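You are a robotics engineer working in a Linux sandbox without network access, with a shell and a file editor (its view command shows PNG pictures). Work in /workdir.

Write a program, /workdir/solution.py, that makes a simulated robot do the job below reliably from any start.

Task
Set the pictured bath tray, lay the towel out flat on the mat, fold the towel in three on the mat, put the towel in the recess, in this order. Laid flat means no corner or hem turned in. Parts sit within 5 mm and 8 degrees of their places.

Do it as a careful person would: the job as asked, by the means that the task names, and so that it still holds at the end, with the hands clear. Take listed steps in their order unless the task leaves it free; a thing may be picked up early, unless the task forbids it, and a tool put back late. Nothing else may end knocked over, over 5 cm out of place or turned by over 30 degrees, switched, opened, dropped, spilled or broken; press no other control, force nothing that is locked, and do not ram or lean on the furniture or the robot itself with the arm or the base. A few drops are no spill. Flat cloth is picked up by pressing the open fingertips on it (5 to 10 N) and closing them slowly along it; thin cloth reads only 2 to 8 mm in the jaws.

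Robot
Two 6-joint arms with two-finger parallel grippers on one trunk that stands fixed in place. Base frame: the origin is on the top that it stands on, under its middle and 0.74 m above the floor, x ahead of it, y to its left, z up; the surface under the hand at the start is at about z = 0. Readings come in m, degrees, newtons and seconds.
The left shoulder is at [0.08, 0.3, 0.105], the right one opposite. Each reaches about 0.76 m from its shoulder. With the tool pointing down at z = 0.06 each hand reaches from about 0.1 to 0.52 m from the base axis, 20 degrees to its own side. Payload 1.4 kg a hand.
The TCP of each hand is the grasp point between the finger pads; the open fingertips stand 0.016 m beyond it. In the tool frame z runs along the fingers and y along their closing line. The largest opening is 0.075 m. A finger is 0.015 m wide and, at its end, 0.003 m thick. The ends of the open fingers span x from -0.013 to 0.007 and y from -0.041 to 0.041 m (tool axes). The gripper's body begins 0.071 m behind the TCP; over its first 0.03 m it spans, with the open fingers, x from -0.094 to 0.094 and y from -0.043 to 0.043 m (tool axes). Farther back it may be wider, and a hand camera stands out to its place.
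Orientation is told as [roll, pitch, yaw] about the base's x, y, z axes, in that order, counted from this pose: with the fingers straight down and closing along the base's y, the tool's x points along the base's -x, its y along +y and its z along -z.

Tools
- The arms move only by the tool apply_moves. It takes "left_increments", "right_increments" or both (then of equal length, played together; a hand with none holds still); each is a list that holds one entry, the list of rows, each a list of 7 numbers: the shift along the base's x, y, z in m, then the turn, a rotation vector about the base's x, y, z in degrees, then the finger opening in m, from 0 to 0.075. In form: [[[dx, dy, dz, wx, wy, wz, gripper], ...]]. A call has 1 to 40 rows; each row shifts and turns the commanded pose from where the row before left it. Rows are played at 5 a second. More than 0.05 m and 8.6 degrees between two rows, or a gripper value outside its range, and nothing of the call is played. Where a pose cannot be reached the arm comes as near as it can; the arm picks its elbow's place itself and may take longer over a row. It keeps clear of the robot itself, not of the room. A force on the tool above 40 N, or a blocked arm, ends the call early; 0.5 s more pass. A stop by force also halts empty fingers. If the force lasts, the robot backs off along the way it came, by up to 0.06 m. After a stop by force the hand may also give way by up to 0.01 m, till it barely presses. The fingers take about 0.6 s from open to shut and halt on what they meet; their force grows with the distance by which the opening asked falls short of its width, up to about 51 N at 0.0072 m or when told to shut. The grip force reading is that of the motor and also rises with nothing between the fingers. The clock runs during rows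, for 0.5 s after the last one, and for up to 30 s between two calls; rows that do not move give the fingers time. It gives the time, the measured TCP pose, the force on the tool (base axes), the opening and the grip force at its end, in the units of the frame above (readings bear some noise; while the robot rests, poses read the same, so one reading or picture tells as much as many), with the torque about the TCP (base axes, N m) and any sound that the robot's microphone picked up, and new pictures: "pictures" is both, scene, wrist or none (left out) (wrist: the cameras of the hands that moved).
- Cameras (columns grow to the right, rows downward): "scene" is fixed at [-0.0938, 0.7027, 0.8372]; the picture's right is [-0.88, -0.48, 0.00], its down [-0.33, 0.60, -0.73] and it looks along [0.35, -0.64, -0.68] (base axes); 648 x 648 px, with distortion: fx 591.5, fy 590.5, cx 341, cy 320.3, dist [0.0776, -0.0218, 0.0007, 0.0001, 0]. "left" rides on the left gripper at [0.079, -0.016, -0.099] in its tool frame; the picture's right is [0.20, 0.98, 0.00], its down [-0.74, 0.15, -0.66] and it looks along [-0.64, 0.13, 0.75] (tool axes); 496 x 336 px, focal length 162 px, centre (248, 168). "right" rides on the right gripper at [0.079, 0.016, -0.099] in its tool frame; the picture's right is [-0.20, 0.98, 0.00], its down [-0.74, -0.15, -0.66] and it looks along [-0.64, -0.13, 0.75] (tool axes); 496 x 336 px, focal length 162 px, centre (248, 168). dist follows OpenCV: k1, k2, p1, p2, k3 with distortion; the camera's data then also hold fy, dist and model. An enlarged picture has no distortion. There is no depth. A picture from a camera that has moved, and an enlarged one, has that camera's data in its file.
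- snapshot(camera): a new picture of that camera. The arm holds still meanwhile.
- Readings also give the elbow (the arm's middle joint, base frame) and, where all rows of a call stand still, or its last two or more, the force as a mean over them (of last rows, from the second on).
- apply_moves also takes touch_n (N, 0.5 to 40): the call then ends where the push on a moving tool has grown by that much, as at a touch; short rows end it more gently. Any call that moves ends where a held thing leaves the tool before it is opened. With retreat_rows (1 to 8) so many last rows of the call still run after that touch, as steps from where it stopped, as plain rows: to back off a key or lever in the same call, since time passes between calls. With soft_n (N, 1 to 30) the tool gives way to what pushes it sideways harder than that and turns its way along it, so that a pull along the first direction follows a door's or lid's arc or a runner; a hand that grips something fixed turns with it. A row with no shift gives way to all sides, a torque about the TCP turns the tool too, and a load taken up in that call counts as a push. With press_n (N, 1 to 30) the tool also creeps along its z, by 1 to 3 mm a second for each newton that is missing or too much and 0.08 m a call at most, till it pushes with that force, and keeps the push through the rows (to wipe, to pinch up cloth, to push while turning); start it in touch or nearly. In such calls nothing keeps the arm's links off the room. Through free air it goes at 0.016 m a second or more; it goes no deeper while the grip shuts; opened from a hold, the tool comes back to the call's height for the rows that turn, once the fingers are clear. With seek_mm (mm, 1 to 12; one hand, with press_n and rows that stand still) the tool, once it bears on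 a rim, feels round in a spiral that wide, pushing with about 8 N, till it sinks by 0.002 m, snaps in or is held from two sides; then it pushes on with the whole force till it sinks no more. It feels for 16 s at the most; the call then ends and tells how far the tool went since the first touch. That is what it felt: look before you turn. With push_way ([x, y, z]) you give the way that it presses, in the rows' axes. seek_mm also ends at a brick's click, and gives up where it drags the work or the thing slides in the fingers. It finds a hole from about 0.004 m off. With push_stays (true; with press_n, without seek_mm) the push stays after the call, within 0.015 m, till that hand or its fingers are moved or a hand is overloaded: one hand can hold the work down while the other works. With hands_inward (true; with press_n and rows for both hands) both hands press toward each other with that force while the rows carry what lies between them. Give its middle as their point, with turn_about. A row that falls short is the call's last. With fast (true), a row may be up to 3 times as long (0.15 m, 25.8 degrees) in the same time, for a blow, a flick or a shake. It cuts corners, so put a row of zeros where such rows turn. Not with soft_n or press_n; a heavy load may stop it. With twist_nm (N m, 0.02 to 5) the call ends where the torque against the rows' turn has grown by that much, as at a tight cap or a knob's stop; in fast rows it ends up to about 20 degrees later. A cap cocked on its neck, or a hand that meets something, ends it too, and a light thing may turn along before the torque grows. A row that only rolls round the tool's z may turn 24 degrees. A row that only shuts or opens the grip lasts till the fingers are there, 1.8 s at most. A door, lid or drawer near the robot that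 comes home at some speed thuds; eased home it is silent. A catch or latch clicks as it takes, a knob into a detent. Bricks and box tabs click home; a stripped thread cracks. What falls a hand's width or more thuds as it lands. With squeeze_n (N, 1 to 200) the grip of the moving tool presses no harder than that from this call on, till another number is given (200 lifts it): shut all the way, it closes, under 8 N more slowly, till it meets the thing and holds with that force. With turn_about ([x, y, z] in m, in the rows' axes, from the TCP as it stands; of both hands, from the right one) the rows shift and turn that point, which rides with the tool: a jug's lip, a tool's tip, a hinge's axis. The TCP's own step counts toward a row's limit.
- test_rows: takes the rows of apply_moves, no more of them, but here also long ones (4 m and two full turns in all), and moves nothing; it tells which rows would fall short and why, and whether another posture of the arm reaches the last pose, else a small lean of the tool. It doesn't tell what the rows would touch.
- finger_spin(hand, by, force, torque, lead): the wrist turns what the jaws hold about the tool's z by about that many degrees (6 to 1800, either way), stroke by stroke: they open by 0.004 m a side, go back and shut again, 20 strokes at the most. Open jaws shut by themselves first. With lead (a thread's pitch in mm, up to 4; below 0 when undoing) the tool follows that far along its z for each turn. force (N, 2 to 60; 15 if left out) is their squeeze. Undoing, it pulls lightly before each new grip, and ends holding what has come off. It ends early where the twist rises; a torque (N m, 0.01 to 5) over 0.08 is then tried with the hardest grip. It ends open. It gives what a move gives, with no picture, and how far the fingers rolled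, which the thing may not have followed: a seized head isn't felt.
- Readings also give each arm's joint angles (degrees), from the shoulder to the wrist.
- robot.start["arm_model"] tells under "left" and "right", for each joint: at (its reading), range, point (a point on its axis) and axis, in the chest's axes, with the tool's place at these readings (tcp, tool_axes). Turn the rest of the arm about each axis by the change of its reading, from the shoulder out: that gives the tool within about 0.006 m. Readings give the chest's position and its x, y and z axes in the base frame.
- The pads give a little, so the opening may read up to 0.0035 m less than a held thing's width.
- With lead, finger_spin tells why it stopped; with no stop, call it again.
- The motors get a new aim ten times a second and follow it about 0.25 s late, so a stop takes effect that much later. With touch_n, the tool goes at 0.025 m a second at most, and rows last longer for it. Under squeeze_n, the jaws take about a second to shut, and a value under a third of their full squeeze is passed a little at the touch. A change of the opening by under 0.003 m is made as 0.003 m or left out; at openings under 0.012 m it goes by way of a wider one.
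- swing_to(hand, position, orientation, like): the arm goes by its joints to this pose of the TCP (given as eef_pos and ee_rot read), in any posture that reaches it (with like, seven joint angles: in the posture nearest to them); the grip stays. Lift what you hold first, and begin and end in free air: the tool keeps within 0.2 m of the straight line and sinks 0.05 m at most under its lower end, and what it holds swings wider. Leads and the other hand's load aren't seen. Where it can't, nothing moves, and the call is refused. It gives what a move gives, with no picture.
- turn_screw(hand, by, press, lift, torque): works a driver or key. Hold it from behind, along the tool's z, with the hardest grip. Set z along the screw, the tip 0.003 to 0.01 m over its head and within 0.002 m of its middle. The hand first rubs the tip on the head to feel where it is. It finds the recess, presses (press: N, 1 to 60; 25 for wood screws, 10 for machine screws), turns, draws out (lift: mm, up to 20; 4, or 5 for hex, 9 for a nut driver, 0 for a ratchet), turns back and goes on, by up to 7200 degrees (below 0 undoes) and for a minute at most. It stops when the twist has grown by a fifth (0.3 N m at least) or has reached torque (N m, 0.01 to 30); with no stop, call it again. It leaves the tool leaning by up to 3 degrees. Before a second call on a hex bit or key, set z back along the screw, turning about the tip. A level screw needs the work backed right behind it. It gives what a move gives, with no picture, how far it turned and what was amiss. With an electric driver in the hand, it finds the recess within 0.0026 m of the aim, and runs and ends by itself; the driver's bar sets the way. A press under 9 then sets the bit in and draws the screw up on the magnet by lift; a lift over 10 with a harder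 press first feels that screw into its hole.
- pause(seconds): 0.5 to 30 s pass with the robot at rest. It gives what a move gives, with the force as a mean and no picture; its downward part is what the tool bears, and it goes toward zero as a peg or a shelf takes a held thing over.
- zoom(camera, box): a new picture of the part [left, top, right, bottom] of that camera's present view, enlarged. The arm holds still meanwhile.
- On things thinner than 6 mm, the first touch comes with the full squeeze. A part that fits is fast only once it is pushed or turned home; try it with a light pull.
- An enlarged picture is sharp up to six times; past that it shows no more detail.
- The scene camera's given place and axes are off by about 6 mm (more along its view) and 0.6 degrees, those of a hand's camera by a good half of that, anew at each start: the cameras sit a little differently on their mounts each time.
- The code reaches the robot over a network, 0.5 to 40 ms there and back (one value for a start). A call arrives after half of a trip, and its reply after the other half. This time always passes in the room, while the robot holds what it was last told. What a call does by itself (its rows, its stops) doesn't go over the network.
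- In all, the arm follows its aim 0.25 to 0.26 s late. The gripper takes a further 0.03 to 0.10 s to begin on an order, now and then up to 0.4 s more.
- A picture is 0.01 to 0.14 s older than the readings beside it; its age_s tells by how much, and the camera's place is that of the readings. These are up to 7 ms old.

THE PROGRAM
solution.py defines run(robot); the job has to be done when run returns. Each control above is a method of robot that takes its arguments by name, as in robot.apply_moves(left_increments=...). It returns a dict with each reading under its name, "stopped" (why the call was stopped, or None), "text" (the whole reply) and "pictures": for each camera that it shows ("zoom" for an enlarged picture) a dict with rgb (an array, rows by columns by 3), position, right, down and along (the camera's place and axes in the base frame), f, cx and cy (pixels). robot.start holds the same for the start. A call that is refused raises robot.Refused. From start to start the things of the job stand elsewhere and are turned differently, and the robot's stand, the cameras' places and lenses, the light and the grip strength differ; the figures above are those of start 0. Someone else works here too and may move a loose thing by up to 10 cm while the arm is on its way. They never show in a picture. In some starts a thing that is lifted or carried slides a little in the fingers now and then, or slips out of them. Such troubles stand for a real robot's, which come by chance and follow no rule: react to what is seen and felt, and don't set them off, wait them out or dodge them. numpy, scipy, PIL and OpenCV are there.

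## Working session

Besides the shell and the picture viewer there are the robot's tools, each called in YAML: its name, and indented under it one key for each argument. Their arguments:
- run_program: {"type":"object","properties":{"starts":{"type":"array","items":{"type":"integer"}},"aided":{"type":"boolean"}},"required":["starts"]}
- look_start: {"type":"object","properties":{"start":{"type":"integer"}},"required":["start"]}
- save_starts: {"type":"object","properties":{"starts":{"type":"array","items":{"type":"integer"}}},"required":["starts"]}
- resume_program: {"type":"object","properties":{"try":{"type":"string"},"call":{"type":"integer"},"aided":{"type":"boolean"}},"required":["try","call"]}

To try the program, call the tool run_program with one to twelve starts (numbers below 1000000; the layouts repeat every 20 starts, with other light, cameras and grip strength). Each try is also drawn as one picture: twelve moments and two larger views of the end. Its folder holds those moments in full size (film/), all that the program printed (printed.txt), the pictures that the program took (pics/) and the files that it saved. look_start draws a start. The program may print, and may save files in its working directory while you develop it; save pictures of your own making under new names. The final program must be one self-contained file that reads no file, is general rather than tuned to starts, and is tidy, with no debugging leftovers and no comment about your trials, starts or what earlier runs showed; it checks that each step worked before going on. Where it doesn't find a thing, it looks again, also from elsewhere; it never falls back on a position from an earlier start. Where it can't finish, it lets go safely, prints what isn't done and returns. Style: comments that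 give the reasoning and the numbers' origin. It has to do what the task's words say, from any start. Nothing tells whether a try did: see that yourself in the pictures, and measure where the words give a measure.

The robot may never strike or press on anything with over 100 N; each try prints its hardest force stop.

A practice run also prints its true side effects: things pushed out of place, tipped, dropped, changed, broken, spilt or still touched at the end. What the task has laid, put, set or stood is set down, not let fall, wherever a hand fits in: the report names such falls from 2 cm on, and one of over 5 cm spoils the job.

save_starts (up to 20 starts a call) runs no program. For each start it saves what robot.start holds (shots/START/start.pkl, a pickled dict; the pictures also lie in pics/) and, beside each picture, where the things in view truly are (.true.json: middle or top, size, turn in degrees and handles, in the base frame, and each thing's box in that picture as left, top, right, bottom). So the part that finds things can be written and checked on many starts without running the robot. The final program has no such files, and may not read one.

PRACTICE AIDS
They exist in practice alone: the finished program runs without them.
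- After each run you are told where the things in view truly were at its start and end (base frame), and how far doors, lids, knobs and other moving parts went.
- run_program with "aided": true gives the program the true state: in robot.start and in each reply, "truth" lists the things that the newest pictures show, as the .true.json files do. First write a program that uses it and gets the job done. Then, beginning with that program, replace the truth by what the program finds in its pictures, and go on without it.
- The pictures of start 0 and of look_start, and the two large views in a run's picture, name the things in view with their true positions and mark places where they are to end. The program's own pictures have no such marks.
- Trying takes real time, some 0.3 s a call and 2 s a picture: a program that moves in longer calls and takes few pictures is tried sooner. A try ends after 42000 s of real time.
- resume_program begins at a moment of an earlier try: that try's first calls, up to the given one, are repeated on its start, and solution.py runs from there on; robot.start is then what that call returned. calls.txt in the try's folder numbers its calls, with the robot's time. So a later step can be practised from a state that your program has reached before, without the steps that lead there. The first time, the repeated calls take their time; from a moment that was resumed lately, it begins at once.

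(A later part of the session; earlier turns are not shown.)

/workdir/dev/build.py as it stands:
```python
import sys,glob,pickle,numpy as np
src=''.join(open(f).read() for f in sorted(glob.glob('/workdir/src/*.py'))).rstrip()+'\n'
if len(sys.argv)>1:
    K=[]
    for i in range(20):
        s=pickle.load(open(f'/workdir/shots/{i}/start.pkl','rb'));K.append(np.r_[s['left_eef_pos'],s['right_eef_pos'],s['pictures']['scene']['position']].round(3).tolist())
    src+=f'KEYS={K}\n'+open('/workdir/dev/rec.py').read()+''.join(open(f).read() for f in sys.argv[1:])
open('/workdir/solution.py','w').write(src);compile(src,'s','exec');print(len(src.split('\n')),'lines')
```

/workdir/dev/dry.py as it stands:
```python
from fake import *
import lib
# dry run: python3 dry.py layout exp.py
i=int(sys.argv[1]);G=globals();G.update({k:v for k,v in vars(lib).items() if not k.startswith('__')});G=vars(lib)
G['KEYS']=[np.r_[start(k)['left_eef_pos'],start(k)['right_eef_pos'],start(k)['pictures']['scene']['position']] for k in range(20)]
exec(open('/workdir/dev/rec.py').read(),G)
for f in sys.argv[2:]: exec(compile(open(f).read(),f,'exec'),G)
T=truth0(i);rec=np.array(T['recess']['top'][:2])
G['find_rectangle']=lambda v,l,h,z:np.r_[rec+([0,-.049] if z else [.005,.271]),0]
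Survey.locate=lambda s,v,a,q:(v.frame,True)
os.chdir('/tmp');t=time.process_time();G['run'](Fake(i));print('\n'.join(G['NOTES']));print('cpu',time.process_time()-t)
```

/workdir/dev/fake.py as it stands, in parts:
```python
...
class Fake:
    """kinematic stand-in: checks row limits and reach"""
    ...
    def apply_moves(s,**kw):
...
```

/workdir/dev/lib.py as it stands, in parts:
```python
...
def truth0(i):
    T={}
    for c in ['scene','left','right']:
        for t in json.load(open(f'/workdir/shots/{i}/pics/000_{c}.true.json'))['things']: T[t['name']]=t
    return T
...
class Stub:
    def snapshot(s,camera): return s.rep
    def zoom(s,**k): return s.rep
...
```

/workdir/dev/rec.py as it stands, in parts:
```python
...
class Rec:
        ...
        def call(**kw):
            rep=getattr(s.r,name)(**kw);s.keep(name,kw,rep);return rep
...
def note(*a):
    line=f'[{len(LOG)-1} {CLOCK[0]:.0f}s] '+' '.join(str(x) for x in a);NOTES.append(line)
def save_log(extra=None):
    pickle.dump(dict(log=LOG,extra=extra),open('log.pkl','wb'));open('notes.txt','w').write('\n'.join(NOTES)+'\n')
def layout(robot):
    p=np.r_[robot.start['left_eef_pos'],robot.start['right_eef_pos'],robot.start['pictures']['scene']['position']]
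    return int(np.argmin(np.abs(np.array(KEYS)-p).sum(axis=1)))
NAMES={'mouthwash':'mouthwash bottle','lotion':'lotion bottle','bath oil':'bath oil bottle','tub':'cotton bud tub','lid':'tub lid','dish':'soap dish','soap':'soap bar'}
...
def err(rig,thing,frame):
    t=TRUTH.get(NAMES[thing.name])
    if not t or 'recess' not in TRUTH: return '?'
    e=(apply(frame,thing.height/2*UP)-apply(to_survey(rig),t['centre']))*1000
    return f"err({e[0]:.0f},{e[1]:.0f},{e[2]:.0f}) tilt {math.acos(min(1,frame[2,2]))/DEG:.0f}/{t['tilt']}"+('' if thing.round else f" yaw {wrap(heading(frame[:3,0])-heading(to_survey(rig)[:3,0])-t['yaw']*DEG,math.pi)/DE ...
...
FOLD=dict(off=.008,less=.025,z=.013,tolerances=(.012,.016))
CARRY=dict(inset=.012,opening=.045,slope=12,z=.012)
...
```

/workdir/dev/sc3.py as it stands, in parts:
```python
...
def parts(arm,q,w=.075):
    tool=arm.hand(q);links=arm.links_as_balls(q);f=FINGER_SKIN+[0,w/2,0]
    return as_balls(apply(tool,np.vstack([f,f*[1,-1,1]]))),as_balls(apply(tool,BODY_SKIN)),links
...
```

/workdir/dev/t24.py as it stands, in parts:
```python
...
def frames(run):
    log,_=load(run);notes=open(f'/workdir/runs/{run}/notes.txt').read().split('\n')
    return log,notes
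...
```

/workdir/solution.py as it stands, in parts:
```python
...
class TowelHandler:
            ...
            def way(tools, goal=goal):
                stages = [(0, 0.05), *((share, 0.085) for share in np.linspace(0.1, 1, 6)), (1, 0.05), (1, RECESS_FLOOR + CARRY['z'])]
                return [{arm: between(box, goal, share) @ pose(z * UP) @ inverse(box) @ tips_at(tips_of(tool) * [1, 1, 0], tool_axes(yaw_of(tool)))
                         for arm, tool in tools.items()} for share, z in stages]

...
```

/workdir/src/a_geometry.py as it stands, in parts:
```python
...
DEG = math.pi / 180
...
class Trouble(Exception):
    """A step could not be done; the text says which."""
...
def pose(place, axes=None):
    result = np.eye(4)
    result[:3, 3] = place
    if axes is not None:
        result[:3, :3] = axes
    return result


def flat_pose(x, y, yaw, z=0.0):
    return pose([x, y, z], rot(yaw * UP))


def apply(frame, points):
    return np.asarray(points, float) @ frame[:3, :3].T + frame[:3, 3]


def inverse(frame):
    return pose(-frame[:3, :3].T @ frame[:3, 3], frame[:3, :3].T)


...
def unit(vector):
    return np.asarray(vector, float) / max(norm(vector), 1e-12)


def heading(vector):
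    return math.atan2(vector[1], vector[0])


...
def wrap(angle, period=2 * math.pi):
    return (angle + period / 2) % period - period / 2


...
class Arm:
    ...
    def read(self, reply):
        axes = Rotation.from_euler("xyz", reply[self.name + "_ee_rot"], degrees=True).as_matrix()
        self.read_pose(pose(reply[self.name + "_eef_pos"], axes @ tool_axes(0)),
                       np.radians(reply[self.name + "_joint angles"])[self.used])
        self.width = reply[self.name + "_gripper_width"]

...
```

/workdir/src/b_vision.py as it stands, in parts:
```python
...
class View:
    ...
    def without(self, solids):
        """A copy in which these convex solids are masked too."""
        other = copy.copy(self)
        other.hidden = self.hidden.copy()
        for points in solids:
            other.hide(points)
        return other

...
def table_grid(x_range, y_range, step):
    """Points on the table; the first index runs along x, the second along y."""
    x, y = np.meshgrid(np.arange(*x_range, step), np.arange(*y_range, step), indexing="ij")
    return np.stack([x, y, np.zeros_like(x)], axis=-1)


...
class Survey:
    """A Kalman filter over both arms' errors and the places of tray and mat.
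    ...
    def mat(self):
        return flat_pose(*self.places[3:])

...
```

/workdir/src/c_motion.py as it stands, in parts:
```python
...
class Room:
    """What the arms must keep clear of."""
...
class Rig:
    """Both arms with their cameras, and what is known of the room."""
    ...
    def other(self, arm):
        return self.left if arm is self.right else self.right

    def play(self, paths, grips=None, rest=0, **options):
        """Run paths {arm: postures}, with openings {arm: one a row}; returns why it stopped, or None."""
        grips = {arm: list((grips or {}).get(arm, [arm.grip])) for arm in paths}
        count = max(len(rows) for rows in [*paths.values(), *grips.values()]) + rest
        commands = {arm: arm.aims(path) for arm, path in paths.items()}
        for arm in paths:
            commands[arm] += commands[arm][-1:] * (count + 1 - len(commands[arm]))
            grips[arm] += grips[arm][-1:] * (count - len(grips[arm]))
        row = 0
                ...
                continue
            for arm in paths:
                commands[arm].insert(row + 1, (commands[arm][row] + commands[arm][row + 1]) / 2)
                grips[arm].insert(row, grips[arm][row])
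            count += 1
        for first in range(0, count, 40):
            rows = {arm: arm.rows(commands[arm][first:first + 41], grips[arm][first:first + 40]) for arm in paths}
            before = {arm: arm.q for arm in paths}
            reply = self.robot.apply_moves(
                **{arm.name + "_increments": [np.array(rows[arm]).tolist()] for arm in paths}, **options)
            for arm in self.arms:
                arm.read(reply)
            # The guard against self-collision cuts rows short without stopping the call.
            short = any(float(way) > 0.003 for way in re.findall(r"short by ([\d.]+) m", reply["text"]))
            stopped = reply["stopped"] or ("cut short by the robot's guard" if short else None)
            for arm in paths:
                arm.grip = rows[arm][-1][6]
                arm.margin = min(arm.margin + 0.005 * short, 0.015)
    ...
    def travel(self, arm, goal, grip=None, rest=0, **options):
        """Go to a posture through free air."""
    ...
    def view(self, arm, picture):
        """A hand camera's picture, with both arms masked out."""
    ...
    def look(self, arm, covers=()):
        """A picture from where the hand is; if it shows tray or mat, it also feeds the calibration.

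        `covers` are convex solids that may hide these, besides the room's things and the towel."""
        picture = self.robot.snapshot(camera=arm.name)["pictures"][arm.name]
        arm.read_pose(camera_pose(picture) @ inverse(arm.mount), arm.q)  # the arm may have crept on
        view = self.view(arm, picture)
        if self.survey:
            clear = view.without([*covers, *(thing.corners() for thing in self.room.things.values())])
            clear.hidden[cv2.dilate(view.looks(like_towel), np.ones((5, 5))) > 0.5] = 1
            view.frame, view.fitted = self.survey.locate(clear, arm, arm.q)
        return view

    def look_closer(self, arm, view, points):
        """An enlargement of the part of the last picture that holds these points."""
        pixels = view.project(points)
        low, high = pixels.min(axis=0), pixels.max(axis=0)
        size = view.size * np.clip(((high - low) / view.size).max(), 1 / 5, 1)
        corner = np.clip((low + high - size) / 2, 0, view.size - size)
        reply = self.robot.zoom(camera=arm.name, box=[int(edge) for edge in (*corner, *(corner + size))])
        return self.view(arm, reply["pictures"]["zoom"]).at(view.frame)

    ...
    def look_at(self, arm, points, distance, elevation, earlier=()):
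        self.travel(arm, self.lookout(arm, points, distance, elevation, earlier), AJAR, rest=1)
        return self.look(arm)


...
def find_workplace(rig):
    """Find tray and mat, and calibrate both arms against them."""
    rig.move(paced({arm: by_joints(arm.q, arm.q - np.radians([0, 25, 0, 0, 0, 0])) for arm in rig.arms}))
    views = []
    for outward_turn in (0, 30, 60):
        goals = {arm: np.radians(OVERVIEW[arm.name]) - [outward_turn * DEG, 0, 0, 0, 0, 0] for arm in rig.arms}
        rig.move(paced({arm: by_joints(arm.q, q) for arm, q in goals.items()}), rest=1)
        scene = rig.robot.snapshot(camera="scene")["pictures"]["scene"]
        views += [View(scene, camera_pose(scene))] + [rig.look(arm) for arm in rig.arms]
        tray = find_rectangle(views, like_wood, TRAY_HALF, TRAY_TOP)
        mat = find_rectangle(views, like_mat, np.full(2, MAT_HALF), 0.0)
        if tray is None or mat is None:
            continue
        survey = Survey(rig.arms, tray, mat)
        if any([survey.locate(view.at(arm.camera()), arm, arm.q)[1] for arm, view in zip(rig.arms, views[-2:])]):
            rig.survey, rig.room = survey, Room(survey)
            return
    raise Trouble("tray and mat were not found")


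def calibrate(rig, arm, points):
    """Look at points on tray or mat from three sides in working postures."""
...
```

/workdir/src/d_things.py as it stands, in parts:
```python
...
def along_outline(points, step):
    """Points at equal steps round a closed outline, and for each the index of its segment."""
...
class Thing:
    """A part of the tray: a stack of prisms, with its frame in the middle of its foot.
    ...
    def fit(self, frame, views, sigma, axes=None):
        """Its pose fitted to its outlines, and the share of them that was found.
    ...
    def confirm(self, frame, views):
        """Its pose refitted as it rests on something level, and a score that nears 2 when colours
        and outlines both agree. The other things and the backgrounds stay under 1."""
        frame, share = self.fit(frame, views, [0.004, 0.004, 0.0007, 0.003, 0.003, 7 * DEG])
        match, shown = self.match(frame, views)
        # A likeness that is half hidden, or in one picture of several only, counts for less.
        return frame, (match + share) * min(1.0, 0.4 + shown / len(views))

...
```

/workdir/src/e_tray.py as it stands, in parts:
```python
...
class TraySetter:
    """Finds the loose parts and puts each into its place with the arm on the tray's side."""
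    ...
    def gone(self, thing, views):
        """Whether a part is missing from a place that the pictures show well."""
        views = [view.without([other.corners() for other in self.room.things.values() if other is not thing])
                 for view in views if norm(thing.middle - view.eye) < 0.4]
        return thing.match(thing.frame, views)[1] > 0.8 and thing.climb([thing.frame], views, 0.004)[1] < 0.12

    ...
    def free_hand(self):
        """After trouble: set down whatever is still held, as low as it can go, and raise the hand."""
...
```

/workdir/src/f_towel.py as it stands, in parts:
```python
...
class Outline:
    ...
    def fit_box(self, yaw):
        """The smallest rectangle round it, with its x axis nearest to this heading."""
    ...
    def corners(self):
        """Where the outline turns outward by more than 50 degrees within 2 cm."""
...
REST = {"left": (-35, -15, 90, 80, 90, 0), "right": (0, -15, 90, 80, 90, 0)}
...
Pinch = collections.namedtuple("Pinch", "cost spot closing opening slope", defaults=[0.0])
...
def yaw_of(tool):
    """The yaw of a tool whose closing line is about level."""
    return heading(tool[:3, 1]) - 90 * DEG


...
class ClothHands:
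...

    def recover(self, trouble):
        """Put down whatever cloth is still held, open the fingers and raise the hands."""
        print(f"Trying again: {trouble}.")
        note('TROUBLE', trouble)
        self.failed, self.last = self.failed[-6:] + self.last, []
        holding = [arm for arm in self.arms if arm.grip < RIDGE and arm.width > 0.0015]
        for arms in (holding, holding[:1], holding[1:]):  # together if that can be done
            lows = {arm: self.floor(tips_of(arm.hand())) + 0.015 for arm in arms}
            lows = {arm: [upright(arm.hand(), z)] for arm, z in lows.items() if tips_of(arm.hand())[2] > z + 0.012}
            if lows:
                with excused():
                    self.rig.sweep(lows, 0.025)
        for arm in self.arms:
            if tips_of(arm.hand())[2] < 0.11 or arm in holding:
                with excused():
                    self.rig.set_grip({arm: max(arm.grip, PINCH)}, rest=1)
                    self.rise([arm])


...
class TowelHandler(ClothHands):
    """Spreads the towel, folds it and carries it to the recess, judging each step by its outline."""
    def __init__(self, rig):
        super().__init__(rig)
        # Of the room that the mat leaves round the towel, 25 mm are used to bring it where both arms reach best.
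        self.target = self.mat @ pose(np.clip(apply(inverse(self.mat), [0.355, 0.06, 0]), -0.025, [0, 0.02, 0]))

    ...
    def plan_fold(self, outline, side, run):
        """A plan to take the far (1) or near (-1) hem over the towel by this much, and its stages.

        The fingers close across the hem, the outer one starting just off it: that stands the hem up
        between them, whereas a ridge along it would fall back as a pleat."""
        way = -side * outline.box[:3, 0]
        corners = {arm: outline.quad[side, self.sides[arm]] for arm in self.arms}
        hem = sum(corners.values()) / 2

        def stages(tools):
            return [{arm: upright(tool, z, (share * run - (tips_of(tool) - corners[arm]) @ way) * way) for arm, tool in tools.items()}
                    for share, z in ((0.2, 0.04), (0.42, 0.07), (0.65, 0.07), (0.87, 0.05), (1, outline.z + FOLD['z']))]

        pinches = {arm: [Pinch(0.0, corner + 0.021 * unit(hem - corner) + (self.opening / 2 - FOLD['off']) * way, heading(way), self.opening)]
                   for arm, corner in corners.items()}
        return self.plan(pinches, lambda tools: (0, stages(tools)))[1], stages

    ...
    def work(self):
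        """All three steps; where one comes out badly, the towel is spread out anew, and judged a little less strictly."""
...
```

```bash
cd /workdir; cat > src/g_main.py <<'E'


# ---------------------------------------------------------------- the job

def attempt(step, *arguments, tries=1):
    """Run a step, again if it fails, and tell whether it was done. A useless picture can also break a fit."""
    for _ in range(tries):
        try:
            step(*arguments)
            return True
        except (Trouble, ValueError, cv2.error) as trouble:
            print(f"Trouble: {trouble}.")
            note('FAILED', traceback.format_exc() if not isinstance(trouble, Trouble) else trouble)
    return False


def calibrate_over(rig, arm, frame, x_range, y_range):
    """Calibrate an arm over a patch of tray or mat, with the other one out of the way."""
    rig.travel(rig.other(arm), np.radians(REST[rig.other(arm).name]))
    calibrate(rig, arm, apply(frame, table_grid(x_range, y_range, 0.09).reshape(-1, 3)))


def set_tray(setter):
    """Put the parts in, in the card's order, till a look over the tray shows them all in place."""
    for _ in range(3):
        attempt(setter.review)
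        missing = setter.missing()
        if not missing:
            return
        for thing in missing:
            if not attempt(setter.put, thing):
                setter.free_hand()


def run(robot):
    rig = Rig(robot)
    if not attempt(find_workplace, rig, tries=2):
        print("Not done: anything, as tray and mat were not found.")
        return
    setter, handler = TraySetter(rig), TowelHandler(rig)
    attempt(calibrate_over, rig, setter.arm, rig.survey.tray, (-0.14, 0.15), (-0.09, 0.1), tries=2)
    set_tray(setter)
    note('TRAY DONE', setter.placed)
    attempt(calibrate_over, rig, rig.other(setter.arm), rig.survey.mat, (-0.18, 0.19), (-0.25, 0), tries=2)
    towel_done = attempt(handler.work)
    handler.let_go()
    note('TOWEL DONE', towel_done)
    attempt(rig.travel, rig.left, np.radians(REST["left"]))
    set_tray(setter)  # the hands have passed close by the parts since
    for arm in rig.arms:
        attempt(rig.travel, arm, np.radians(REST[arm.name]))
    undone = [f"the {thing.name} is not in its place" for thing in setter.missing()]
    undone += [] if towel_done else ["the towel does not lie folded in the recess"]
    print("Not done: " + "; ".join(undone) + "." if undone else "The tray is set and the folded towel lies in its recess.")
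E
python3 - <<'E'
p='/workdir/src/f_towel.py';s=open(p).read()
s=s.replace('''    def recover(self, trouble):
        """Put down whatever cloth is still held, open the fingers and raise the hands."""
        print(f"Trying again: {trouble}.")
        note('TROUBLE', trouble)
        self.failed, self.last = self.failed[-6:] + self.last, []
''','''    def recover(self, trouble):
        print(f"Trying again: {trouble}.")
        note('TROUBLE', trouble)
        self.failed, self.last = self.failed[-6:] + self.last, []
        self.let_go()

    def let_go(self):
        """Put down whatever cloth is still held, open the fingers and raise the hands."""
''')
open(p,'w').write(s)
p='/workdir/src/e_tray.py';s=open(p).read()
s=s.rstrip()+'''

    def missing(self):
        return [thing for thing in self.parts.values() if thing.name not in self.placed]

    def review(self):
        """Look along the parts that were put in, and strike off those that are no longer there."""
        things, views = [self.parts[name] for name in self.placed], []
        for _ in range(3 if things else 0):
            views.append(self.rig.look_at(self.arm, np.array([thing.middle for thing in things]), 0.2, 50 * DEG, views))
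        for thing in things:
            frame, score = thing.confirm(thing.frame, [view.without([o.corners() for o in things if o is not thing]) for view in views])
            note('review', thing.name, round(score, 2), ((frame - thing.frame)[:3, 3] * 1000).round(1), err(self.rig, thing, frame))
            if self.gone(thing, views):
                note('GONE', thing.name)
                self.placed.remove(thing.name)
                del self.room.things[thing.name]
'''
open(p,'w').write(s)
p='/workdir/src/c_motion.py';s=open(p).read()
s=s.replace('''    def play(self, paths,''','''    def call(self, control, **arguments):
        try:
            return getattr(self.robot, control)(**arguments)
        except self.robot.Refused as refusal:
            raise Trouble(f"the robot refused {control}: {refusal}") from refusal

    def play(self, paths,''')
s=s.replace('''self.robot.apply_moves(
                **{arm.name + "_increments"''','''self.call("apply_moves", **options,
                              **{arm.name + "_increments"''').replace('''tolist()] for arm in paths}, **options)''','''tolist()] for arm in paths})''')
s=s.replace('self.robot.snapshot(camera=arm.name)','self.call("snapshot", camera=arm.name)').replace('self.robot.zoom(camera=arm.name,','self.call("zoom", camera=arm.name,').replace('rig.robot.snapshot(camera="scene")','rig.call("snapshot", camera="scene")')
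open(p,'w').write(s)
E
cat > dev/e8.py <<'E'
job=run
def run(robot):
    lay=layout(robot);robot=Rec(robot);note(lay)
    FOLD.update(off=[.004,.008,.012][lay%3])
    CARRY.update(slope=[12,20,0,12][lay%4])
    try: job(robot)
    except Exception: note(traceback.format_exc());print(traceback.format_exc()[-200:])
    print(round(CLOCK[0]))
    save_log()
E
cat > dev/e7.py <<'E'
def run(robot):
    lay=layout(robot);robot=Rec(robot);note(lay)
    FOLD.update(off=[.004,.008,.012][lay%3])
    CARRY.update(slope=[12,20,0,12][lay%4])
    try:
        rig=Rig(robot);find_workplace(rig)
        calibrate_over(rig, rig.right, rig.survey.tray, (-0.14, 0.15), (-0.09, 0.1))
        calibrate_over(rig, rig.left, rig.survey.mat, (-0.18, 0.19), (-0.25, 0))
        TowelHandler(rig).work();print('done')
    except Exception: note(traceback.format_exc());print(traceback.format_exc()[-100:])
    print(round(CLOCK[0]))
    save_log()
E
cat > dev/fakecloth.py <<'E'
_O=Outline
class Outline(_O):
    n=0
    def __init__(s,looks,mat,z):
        Outline.n+=1;k=min(Outline.n,7)-1;s.z=z
        P=[[[.1,.55],[-.05,.5],[-.08,.33],[.07,.3]],[[.14,.17],[-.1,.19],[-.12,-.06],[.12,-.12]],[[.17,.14],[-.10,.14],[-.10,-.155],[.17,-.155]],
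           [[.14,.14],[-.155,.14],[-.155,-.155],[.14,-.155]],[[.045,.14],[-.155,.14],[-.155,-.155],[.045,-.155]],[[.045,.14],[-.059,.14],[-.059,-.155],[.045,-.155]],
           [[.145,-.22],[-.152,-.22],[-.152,-.325],[.145,-.325]]][k]
        P=apply(mat,np.c_[P,np.zeros(4)]);s.points=along_outline(P,s.STEP)[0];s.area=cv2.contourArea((P[:,:2]).astype(np.float32));s.found=s.whole=True;s.cut=np.zeros((0,3));s.middle=P.mean(0);s.fit_box(heading(mat[:3,0]))
    def agrees(s,v): return True
E
cd dev; python3 dry.py 0 /workdir/dev/e7.py /workdir/dev/fakecloth.py | cut -c1-200
```

```text
done
216
[0 0s] 0
[22 48s] TOWEL True 1 True 0.359 size [0.152 0.251] fill 0.815 blunt 0.0009 short 0.153 at [0.369 0.519] -7 | open 0.26 top 0.082 (447,475,4) (431,344,3) (263,344,3) (409,511,7)
[22 48s] pinch {'left': (array([0.417, 0.41 ]), -7, 0, 0.0, 0.034)}
[28 61s] pressed l: tip[417. 410.  11.] F[0, 0, 0] w0.034
[29 62s] shut l: tip[417. 410.  11.] F[0, 0, 0] w0.004
[32 70s] down l: tip[475. -50.   8.] F[0, 0, 0] w0.004
[33 72s] released l: tip[475. -50.   8.] F[0, 0, 0] w0.039
[37 77s] TOWEL True 1 True 0.754 size [0.244 0.291] fill 0.922 blunt 0.0007 short 0.241 at [0.37 0.12] -5 | open 0.26 top 0.082 (447,475,4) (431,344,3) (263,344,3) (409,511,7)
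[37 77s]   pair [0.5   0.254] 91 0.93 [ 0.48  -0.035] 80 0.82 1 True -0.5 0.2
[37 77s] pinch {'left': (array([0.483, 0.234]), -4, 0, 0.0, 0.034), 'right': (array([ 0.467, -0.009]), -4, 12, 0.0, 0.034)}
[44 86s] pressed l: tip[483. 233.  11.] F[0, 0, 0] w0.034 r: tip[472. -10.  12.] F[0, 0, 0] w0.034
[45 88s] shut l: tip[483. 219.  11.] F[0, 0, 0] w0.004 r: tip[473.   1.  12.] F[0, 0, 0] w0.004
[47 92s] up l: tip[259. 170. 340.] F[0, 0, 0] w0.004 r: tip[259. -48. 340.] F[0, 0, 0] w0.004
[47 92s] span 0.218 True 1 0.1475
[48 92s] PEEK hang
[50 99s] down l: tip[488. 170.   7.] F[0, 0, 0] w0.004 r: tip[488. -48.   7.] F[0, 0, 0] w0.004
[51 100s] released l: tip[488. 187.   7.] F[0, 0, 0] w0.039 r: tip[487. -64.   6.] F[0, 0, 0] w0.039
[56 109s] TOWEL True 1 True 0.915 size [0.27  0.295] fill 1.0 blunt 0.001 short 0.27 at [0.395 0.078] 0 | open 0.26 top 0.082 (447,475,4) (431,344,3) (263,344,3) (409,511,7)
[56 109s] tow -1 0.053 0.0
[56 109s] pinch {'left': (array([0.275, 0.203]), 0, 0, 0.0, 0.034), 'right': (array([ 0.275, -0.048]), 0, 0, 0.0, 0.034)}
[63 119s] pressed l: tip[275. 203.  11.] F[0, 0, 0] w0.034 r: tip[275. -48.  11.] F[0, 0, 0] w0.034
[64 120s] shut l: tip[275. 189.  11.] F[0, 0, 0] w0.004 r: tip[275. -34.  11.] F[0, 0, 0] w0.004
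[67 125s] down l: tip[223. 189.   7.] F[0, 0, 0] w0.004 r: tip[222. -34.   7.] F[0, 0, 0] w0.004
[68 126s] released l: tip[223. 205.   7.] F[0, 0, 0] w0.039 r: tip[222. -50.   7.] F[0, 0, 0] w0.039
[73 135s] TOWEL True 1 True 1.0 size [0.295 0.295] fill 1.0 blunt 0.001 short 0.295 at [0.352 0.078] 0 | open 0.26 top 0.082 (447,475,4) (431,344,3) (263,344,3) (409,511,7)
[73 135s] FLAT
[73 135s] fold 1 0.161
[73 135s] pinch {'left': (array([0.487, 0.204]), -270, 0, 0.0, 0.034), 'right': (array([ 0.487, -0.049]), -270, 12, 0.0, 0.034)}
[80 144s] pressed l: tip[487. 204.  11.] F[0, 0, 0] w0.034 r: tip[487. -44.  12.] F[0, 0, 0] w0.034
[81 146s] shut l: tip[487. 204.  11.] F[0, 0, 0] w0.004 r: tip[487. -44.  12.] F[0, 0, 0] w0.004
[83 149s] PEEK folded
[84 149s] down l: tip[339. 204.  17.] F[0, 0, 0] w0.004 r: tip[339. -44.  17.] F[0, 0, 0] w0.004
[85 150s] released l: tip[339. 204.  17.] F[0, 0, 0] w0.034 r: tip[339. -44.  17.] F[0, 0, 0] w0.034
[90 159s] TOWEL True 1 True 0.678 size [0.2   0.295] fill 1.0 blunt 0.001 short 0.2 at [0.305 0.078] 0 | open 0.26 top 0.082 (447,475,4) (431,344,3) (263,344,3) (409,511,7)
[90 159s] fold -1 0.159
[90 159s] pinch {'left': (array([0.218, 0.204]), 90, 0, 0.0, 0.034), 'right': (array([ 0.218, -0.049]), 90, 0, 0.0, 0.034)}
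[97 169s] pressed l: tip[218. 204.  15.] F[0, 0, 0] w0.034 r: tip[218. -49.  15.] F[0, 0, 0] w0.034
[98 170s] shut l: tip[218. 204.  15.] F[0, 0, 0] w0.004 r: tip[218. -49.  15.] F[0, 0, 0] w0.004
[100 173s] PEEK folded
[101 173s] down l: tip[364. 204.  21.] F[0, 0, 0] w0.004 r: tip[364. -49.  21.] F[0, 0, 0] w0.004
[102 174s] released l: tip[364. 204.  21.] F[0, 0, 0] w0.034 r: tip[364. -49.  21.] F[0, 0, 0] w0.034
[107 184s] TOWEL True 1 True 0.353 size [0.104 0.295] fill 1.0 blunt 0.001 short 0.104 at [0.353 0.078] 0 | open 0.26 top 0.082 (447,475,4) (431,344,3) (263,344,3) (409,511,7)
[107 184s] FOLDED
[107 184s]   carry -90 1.9
[107 184s] pinch {'left': (array([0.353, 0.213]), 0, 12, 0.0, 0.045), 'right': (array([ 0.353, -0.058]), 0, 12, 0.0, 0.045)}
[114 193s] pressed l: tip[353. 213.  19.] F[0, 0, 0] w0.045 r: tip[353. -58.  19.] F[0, 0, 0] w0.045
[115 194s] shut l: tip[353. 194.  23.] F[0, 0, 0] w0.004 r: tip[353. -39.  23.] F[0, 0, 0] w0.004
[117 195s] PEEK lifted
[122 202s] down l: tip[ 472. -186.   18.] F[0, 0, 0] w0.004 r: tip[ 238. -186.   18.] F[0, 0, 0] w0.004
[123 203s] released l: tip[ 472. -186.   18.] F[0, 0, 0] w0.045 r: tip[ 219. -186.   18.] F[0, 0, 0] w0.045
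[128 216s] TOWEL True 1 True 0.358 size [0.297 0.105] fill 1.0 blunt 0.001 short 0.105 at [ 0.356 -0.188] 0 | open 0.26 top 0.082 (447,475,4) (431,344,3) (263,344,3) (409,511,7)
cpu 6.804119227999999
```

```bash
cd /workdir/dev; for i in 1 9 13 19; do python3 dry.py $i /workdir/dev/e7.py /workdir/dev/fakecloth.py | grep -v "pressed\|shut\|released\|PEEK\|TOWEL\|down\| up " | cut -c1-170; done
```

```text
e Trouble("the towel could not be laid out flat")
lib.Trouble: the towel could not be laid out flat

355
[0 0s] 1
[22 41s] pinch {'left': (array([0.367, 0.46 ]), -7, 0, 0.0, 0.034)}
[37 70s]   pair [0.45  0.304] 91 0.93 [0.43  0.015] 80 0.82 1 True -0.5 0.6
[37 70s] pinch {'left': (array([0.433, 0.284]), -4, 0, 0.0, 0.034), 'right': (array([0.41 , 0.035]), 76, 8, 0.5, 0.034)}
[47 86s] span 0.232 True 1 0.17149999999999999
[56 103s] tow -1 0.047 0.0
[56 103s] pinch {'left': (array([0.225, 0.253]), 0, 0, 0.0, 0.034), 'right': (array([ 0.232, -0.005]), 90, 0, 0.5, 0.034)}
[72 130s] tow 1 0.012 0.0
[72 130s] pinch {'left': (array([0.435, 0.253]), 0, 0, 0.0, 0.034), 'right': (array([ 0.428, -0.005]), -270, 4, 0.5, 0.034)}
[89 158s]   pair [0.156 0.275] 90 0.93 [ 0.155 -0.02 ] 90 0.97 -1 True -2.3 0.9
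[89 158s] pinch {'left': (array([0.171, 0.253]), 0, 20, 0.0, 0.034), 'right': (array([ 0.177, -0.005]), 90, 0, 0.5, 0.034)}
[100 178s] span 0.244 True -1 0.17149999999999999
[109 195s]   pair [0.354 0.275] 90 0.93 [ 0.355 -0.02 ] 90 0.97 1 True -2.3 0.6
[109 195s]   pair [0.355 0.274] 90 0.93 [ 0.355 -0.02 ] 90 0.97 1 True -2.3 0.6
[109 195s] pinch {'left': (array([0.339, 0.253]), 0, 0, 0.0, 0.034), 'right': (array([ 0.333, -0.005]), 90, 0, 0.5, 0.034)}
[119 211s] span 0.244 True 1 0.17149999999999999
[128 228s] pinch {'right': (array([ 0.433, -0.101]), 90, 0, 0.0, 0.034)}
[144 260s] pinch {'right': (array([ 0.433, -0.101]), 90, 0, 0.0, 0.034)}
[160 291s] pinch {'right': (array([ 0.433, -0.101]), 90, 0, 0.0, 0.034)}
[176 323s] pinch {'right': (array([ 0.433, -0.101]), 90, 0, 0.0, 0.034)}
[192 355s] Traceback (most recent call last):
  File "/workdir/dev/e7.py", line 9, in run
    TowelHandler(rig).work();print('done')
    ~~~~~~~~~~~~~~~~~~~~~~^^
  File "/workdir/src/f_towel.py", line 654, in work
    outline = self.spread()
  File "/workdir/src/f_towel.py", line 524, in spread
    raise Trouble("the towel could not be laid out flat")
lib.Trouble: the towel could not be laid out flat

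cpu 10.322663527000001
done
214
[0 0s] 9
[22 42s] pinch {'left': (array([0.417, 0.51 ]), -7, 0, 0.0, 0.034)}
[37 74s]   pair [0.5   0.354] 91 0.93 [0.48  0.065] 80 0.82 1 True -0.5 1.2
[37 74s] pinch {'left': (array([0.483, 0.334]), -4, 0, 0.0, 0.034), 'right': (array([0.46 , 0.085]), 76, 28, 0.5, 0.034)}
[47 92s] span 0.23 True 1 0.17149999999999999
[56 109s] tow -1 0.053 0.0
[56 109s] pinch {'left': (array([0.275, 0.303]), 0, 0, 0.0, 0.034), 'right': (array([0.275, 0.052]), 0, 0, 0.0, 0.034)}
[72 136s] FLAT
[72 136s] fold 1 0.161
[72 136s] pinch {'left': (array([0.487, 0.304]), -270, 0, 0.0, 0.034), 'right': (array([0.487, 0.051]), -270, 32, 0.0, 0.034)}
[89 161s] fold -1 0.159
[89 161s] pinch {'left': (array([0.218, 0.304]), 90, 0, 0.0, 0.034), 'right': (array([0.218, 0.051]), 90, 0, 0.0, 0.034)}
[106 186s] FOLDED
[106 186s]   carry -90 1.6
[106 186s] pinch {'left': (array([0.353, 0.313]), 0, 20, 0.0, 0.045), 'right': (array([0.353, 0.042]), 25, 20, 0.0, 0.045)}
cpu 6.896692617999999
done
218
[0 0s] 13
[22 44s] pinch {'left': (array([0.367, 0.41 ]), -7, 0, 0.0, 0.034)}
[37 71s]   pair [0.45  0.254] 91 0.93 [ 0.43  -0.035] 80 0.82 1 True -0.5 0.6
[37 71s] pinch {'left': (array([0.433, 0.234]), -4, 0, 0.0, 0.034), 'right': (array([ 0.41 , -0.015]), 76, 4, 0.5, 0.034)}
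[47 88s] span 0.233 True 1 0.17149999999999999
[56 105s] tow -1 0.047 0.0
[56 105s] pinch {'left': (array([0.225, 0.203]), 0, 0, 0.0, 0.034), 'right': (array([ 0.232, -0.055]), 90, 0, 0.5, 0.034)}
[72 132s] FLAT
[72 132s] fold 1 0.161
[72 132s] pinch {'left': (array([0.441, 0.204]), -270, 0, 0.0, 0.034), 'right': (array([ 0.441, -0.049]), -270, 0, 0.0, 0.034)}
[89 157s] fold -1 0.159
[89 157s] pinch {'left': (array([0.164, 0.204]), 78, 0, 0.0, 0.034), 'right': (array([ 0.164, -0.049]), 90, 0, 0.0, 0.034)}
[107 185s] FOLDED
[107 185s]   carry -90 1.8
[107 185s] pinch {'left': (array([0.303, 0.213]), 0, 20, 0.0, 0.045), 'right': (array([ 0.303, -0.058]), 13, 20, 0.0, 0.045)}
cpu 7.2850424380000005
done
221
[0 0s] 19
[22 40s] pinch {'left': (array([0.417, 0.46 ]), -7, 0, 0.0, 0.034)}
[37 70s]   pair [0.5   0.304] 91 0.93 [0.48  0.015] 80 0.82 1 True -0.5 0.9
[37 70s] pinch {'left': (array([0.483, 0.284]), -4, 0, 0.0, 0.034), 'right': (array([0.46 , 0.035]), 76, 20, 0.5, 0.034)}
[47 85s] span 0.23 True 1 0.17149999999999999
[56 104s] tow -1 0.053 0.0
[56 104s] pinch {'left': (array([0.275, 0.253]), 0, 0, 0.0, 0.034), 'right': (array([0.275, 0.002]), 0, 0, 0.0, 0.034)}
[72 130s] FLAT
[72 130s] fold 1 0.161
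[72 130s] pinch {'left': (array([0.491, 0.254]), -90, 0, 0.0, 0.034), 'right': (array([0.491, 0.001]), -270, 24, 0.0, 0.034)}
[89 159s] fold -1 0.159
[89 159s] pinch {'left': (array([0.214, 0.254]), 90, 0, 0.0, 0.034), 'right': (array([0.214, 0.001]), 90, 0, 0.0, 0.034)}
[107 190s] FOLDED
[107 190s]   carry -90 1.6
[107 190s] pinch {'left': (array([0.353, 0.263]), 0, 12, 0.0, 0.045), 'right': (array([ 0.353, -0.008]), 12, 12, 0.0, 0.045)}
cpu 7.305109498
```

```bash
cd /workdir; python3 - <<'E'
p='/workdir/src/f_towel.py';s=open(p).read()
s=s.replace('''        pinches = {arm: [Pinch(0.0, corner + 0.021 * unit(hem - corner) + (self.opening / 2 - FOLD['off']) * way, heading(way), self.opening)]
                   for arm, corner in corners.items()}''','''        pinches = {arm: [Pinch(cost, corner + inset * unit(hem - corner) + (self.opening / 2 - FOLD['off']) * way, heading(way), self.opening)
                         for cost, inset in ((0.0, 0.021), (0.7, 0.038))] for arm, corner in corners.items()}''')
open(p,'w').write(s)
E
cd dev; cat > t31.py <<'E'
from fake import *
import lib
G=vars(lib);G['KEYS']=[];exec(open('/workdir/dev/rec.py').read(),G)
for i in (0,1,9,13):
    rig=Rig(Fake(i));rec=np.array(truth0(i)['recess']['top'][:2])
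    rig.survey=Survey(rig.arms,np.r_[rec+[0,-.049],0],np.r_[rec+[.005,.271],0]);rig.room=Room(rig.survey);th=TowelHandler(rig)
    for dy in(-.025,0,.025):
        row=[]
        for dx in(-.03,-.02,-.01,0,.01,.02,.03):
            o=Outline.__new__(Outline);P=apply(rig.survey.mat,np.array([[1,1,0],[-1,1,0],[-1,-1,0],[1,-1,0]])*.1475+[dx,dy,0]);o.z=.004;o.points=along_outline(P,.002)[0];o.area=.087;o.fit_box(0)
            r=''
            for side in(1,-1):
                p=th.plan_fold(o,side,.16)[0]
                r+=('-' if p is None else '%d'%(sum(pi.cost+abs(wrap(yaw_of(T)-90*DEG,math.pi))/30/DEG for T,pi in p.values())*2.5))
            row.append(r)
        print(i,dy,row)
E
python3 t31.py
```

```text
0 -0.025 ['00', '00', '00', '00', '00', '-0', '-0']
0 0 ['00', '00', '00', '00', '00', '-0', '-0']
0 0.025 ['00', '00', '00', '00', '00', '-0', '-0']
1 -0.025 ['0-', '0-', '02', '00', '00', '-0', '-0']
1 0 ['0-', '0-', '0-', '01', '00', '-0', '-0']
1 0.025 ['0-', '0-', '0-', '01', '00', '-0', '-0']
9 -0.025 ['00', '00', '00', '00', '00', '-0', '-0']
9 0 ['00', '00', '00', '00', '00', '-0', '-0']
9 0.025 ['00', '00', '00', '00', '00', '-0', '-0']
13 -0.025 ['02', '01', '00', '00', '00', '-0', '-0']
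13 0 ['05', '02', '00', '00', '00', '-0', '-0']
13 0.025 ['0-', '0-', '02', '00', '00', '-0', '-0']
```

```bash
cd /workdir; python3 - <<'E'
p='/workdir/src/f_towel.py';s=open(p).read()
s=s.replace('''        # Of the room that the mat leaves round the towel, 25 mm are used to bring it where both arms reach best.
        self.target = self.mat @ pose(np.clip(apply(inverse(self.mat), [0.355, 0.06, 0]), -0.025, [0, 0.02, 0]))''','''        # Some of the room that the mat leaves round the towel is used to bring it where both arms reach
        # best; there is little to spare between the card at the far side and the left arm's foot.
        self.target = self.mat @ pose(np.clip(apply(inverse(self.mat), [0.352, 0.06, 0]), [-0.01, -0.02, 0], [0.004, 0.01, 0]))''')
open(p,'w').write(s)
E
cat > dev/fakeitems.py <<'E'
_T=truth0(int(sys.argv[1]));_P={}
def _true(th):
    if th.name not in _P:
        t=_T.get(NAMES[th.name]) or dict(centre=[.3,-.5,th.height/2],yaw=0);_P[th.name]=flat_pose(*t['centre'][:2],t['yaw']*DEG)
    return th.frame if th.frame is not None else _P[th.name]
_search=Thing.search;_c=[0]
def search(s,views,spots,fallen=False):
    if _c[0]<2: _c[0]+=1;_search(s,views,spots,fallen)
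    return _true(s),1.5
Thing.search=search
_fit=Thing.fit
Thing.fit=lambda s,frame,views,sigma,axes=None:(_fit(s,frame,views,sigma,axes) and frame,.9)
Thing.confirm=lambda s,frame,views:(frame,1.5)
_match=Thing.match
Thing.match=lambda s,f,v:(_match(s,f,v) and .8,1.)
Thing.climb=lambda s,frames,views,step,axes=None:(frames[0],.8)
Room.note_strangers=lambda s,v,p:None
_reply=Fake_reply=None
_pick=TraySetter.holding
TraySetter.holding=lambda s:s.held is not None
E
cd dev; python3 dry.py 0 /workdir/dev/e8.py /workdir/dev/fakecloth.py /workdir/dev/fakeitems.py | grep -v "pressed\|shut\|released\|PEEK\|TOWEL\|down\| up \|stock\|held\|pinch" | cut -c1-150 | head -70
```

```text
The tray is set and the folded towel lies in its recess.
380
[0 0s] 0
[18 29s] pick plan mouthwash 0.1 tilt 14 0.06 tray
[21 36s] last look True 1.5 err(0,0,0) tilt 0/0
[24 39s] gripped 0.004 0.03 err(0,0,0) tilt 0/0
[36 45s] probe [0.1 0.  9.3] 9.3 0.009000000000000001 [0, 0, 0]
[41 49s] CHECK mouthwash 1.7 [0.9 0.9] [0. 0. 0.] err(82,124,8) tilt 0/0 [0.41, -0.431, 0.044]
[41 49s] pick plan lotion 0.0 tilt 21 0.06 tray
[44 52s] last look True 1.5 err(0,0,0) tilt 0/0
[47 56s] gripped 0.004 0.03 err(0,0,0) tilt 0/0
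[59 65s] probe [0.1 0.  9.3] 9.3 0.009000000000000001 [0, 0, 0]
[64 68s] CHECK lotion 1.7 [0.9 0.9] [0. 0. 0.] err(-50,232,8) tilt 0/0 [0.479, -0.539, 0.044]
[64 68s] pick plan bath oil 0.1 tilt 14 0.06 tray
[67 71s] last look True 1.5 err(0,0,0) tilt 0/0
[70 75s] gripped 0.004 0.03 err(0,0,0) tilt 0/0
[82 83s] probe [0.1 0.  9.2] 9.2 0.009000000000000001 [0, 0, 0]
[87 87s] CHECK bath oil 1.7 [0.9 0.9] [0. 0. 0.] err(-119,115,8) tilt 0/0 [0.486, -0.422, 0.044]
[87 87s] pick plan tub 0.1 tilt 7 0.07 tray
[90 90s] last look True 1.5 err(0,0,0) tilt 0/0
[93 94s] gripped 0.004 0.04 err(0,0,0) tilt 0/0
[105 101s] probe [ 0.1 -0.1  5.2] 5.2 0.005 [0, 0, 0]
[110 105s] CHECK tub 1.7 [0.9 0.9] [0. 0. 0.] err(-90,203,12) tilt 0/0 [0.387, -0.51, 0.038]
[110 105s] pick plan lid 0.0 tilt 7 0.07100000000000001 tub
[113 109s] last look True 1.5 err(0,0,0) tilt 0/0
[116 112s] gripped 0.004 0.041 err(0,0,0) tilt 0/0
[128 120s] probe [ 0. -0.  3.] 3.0 0.002999999999999995 [0, 0, 0]
[133 124s] CHECK lid 1.7 [0.9 0.9] [0. 0. 0.] err(67,246,78) tilt 0/0 [0.23, -0.553, 0.009]
[133 124s] pick plan dish 0.1 tilt 0 0.075 tray
[136 126s] last look True 1.5 err(0,0,0) tilt 0/0 yaw 0
[139 130s] gripped 0.004 0.05 err(0,0,0) tilt 0/0 yaw 0
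[151 138s] probe [0.1 0.2 1.1] 1.1 0.001 [0, 0, 0]
[156 141s] CHECK dish 1.7 [0.9 0.9] [0. 0. 0.] err(-81,134,16) tilt 0/0 yaw -87 [0.301, -0.441, 0.009]
[156 141s] pick plan soap 0.2 tilt 0 0.065 dish
[159 144s] last look True 1.5 err(0,0,-1) tilt 0/0 yaw 0
[162 147s] gripped 0.004 0.035 err(0,0,-1) tilt 0/0 yaw 0
[174 155s] probe [0. 0. 7.] 7.0 0.007000000000000002 [0, 0, 0]
[179 159s] CHECK soap 1.7 [0.9 0.9] [0. 0. 0.] err(8,104,20) tilt 0/0 yaw 38 [0.212, -0.411, 0.011]
[185 168s] review mouthwash 1.5 [0. 0. 0.] err(82,124,8) tilt 0/0
[185 168s] review lotion 1.5 [0. 0. 0.] err(-50,232,8) tilt 0/0
[185 168s] review bath oil 1.5 [0. 0. 0.] err(-119,115,8) tilt 0/0
[185 168s] review tub 1.5 [0. 0. 0.] err(-90,203,12) tilt 0/0
[185 168s] review lid 1.5 [0. 0. 0.] err(67,246,78) tilt 0/0
[185 168s] review dish 1.5 [0. 0. 0.] err(-81,134,16) tilt 0/0 yaw -87
[185 168s] review soap 1.5 [0. 0. 0.] err(8,104,20) tilt 0/0 yaw 38
[185 168s] TRAY DONE ['mouthwash', 'lotion', 'bath oil', 'tub', 'lid', 'dish', 'soap']
[210 222s]   pair [0.5   0.254] 91 0.93 [ 0.48  -0.035] 80 0.82 1 True -0.5 0.2
[220 238s] span 0.218 True 1 0.1475
[229 254s] tow -1 0.056 0.0
[246 280s] FLAT
[246 280s] fold 1 0.161
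[263 304s] fold -1 0.159
[280 330s] FOLDED
[280 330s]   carry -90 1.9
[308 375s] review mouthwash 1.5 [0. 0. 0.] err(82,124,8) tilt 0/0
[308 375s] review lotion 1.5 [0. 0. 0.] err(-50,232,8) tilt 0/0
[308 375s] review bath oil 1.5 [0. 0. 0.] err(-119,115,8) tilt 0/0
[308 375s] review tub 1.5 [0. 0. 0.] err(-90,203,12) tilt 0/0
[308 375s] review lid 1.5 [0. 0. 0.] err(67,246,78) tilt 0/0
[308 375s] review dish 1.5 [0. 0. 0.] err(-81,134,16) tilt 0/0 yaw -87
[308 375s] review soap 1.5 [0. 0. 0.] err(8,104,20) tilt 0/0 yaw 38
cpu 22.736021024
```

```bash
cd /workdir; python3 dev/build.py dev/e8.py
```

```text
2598 lines
```

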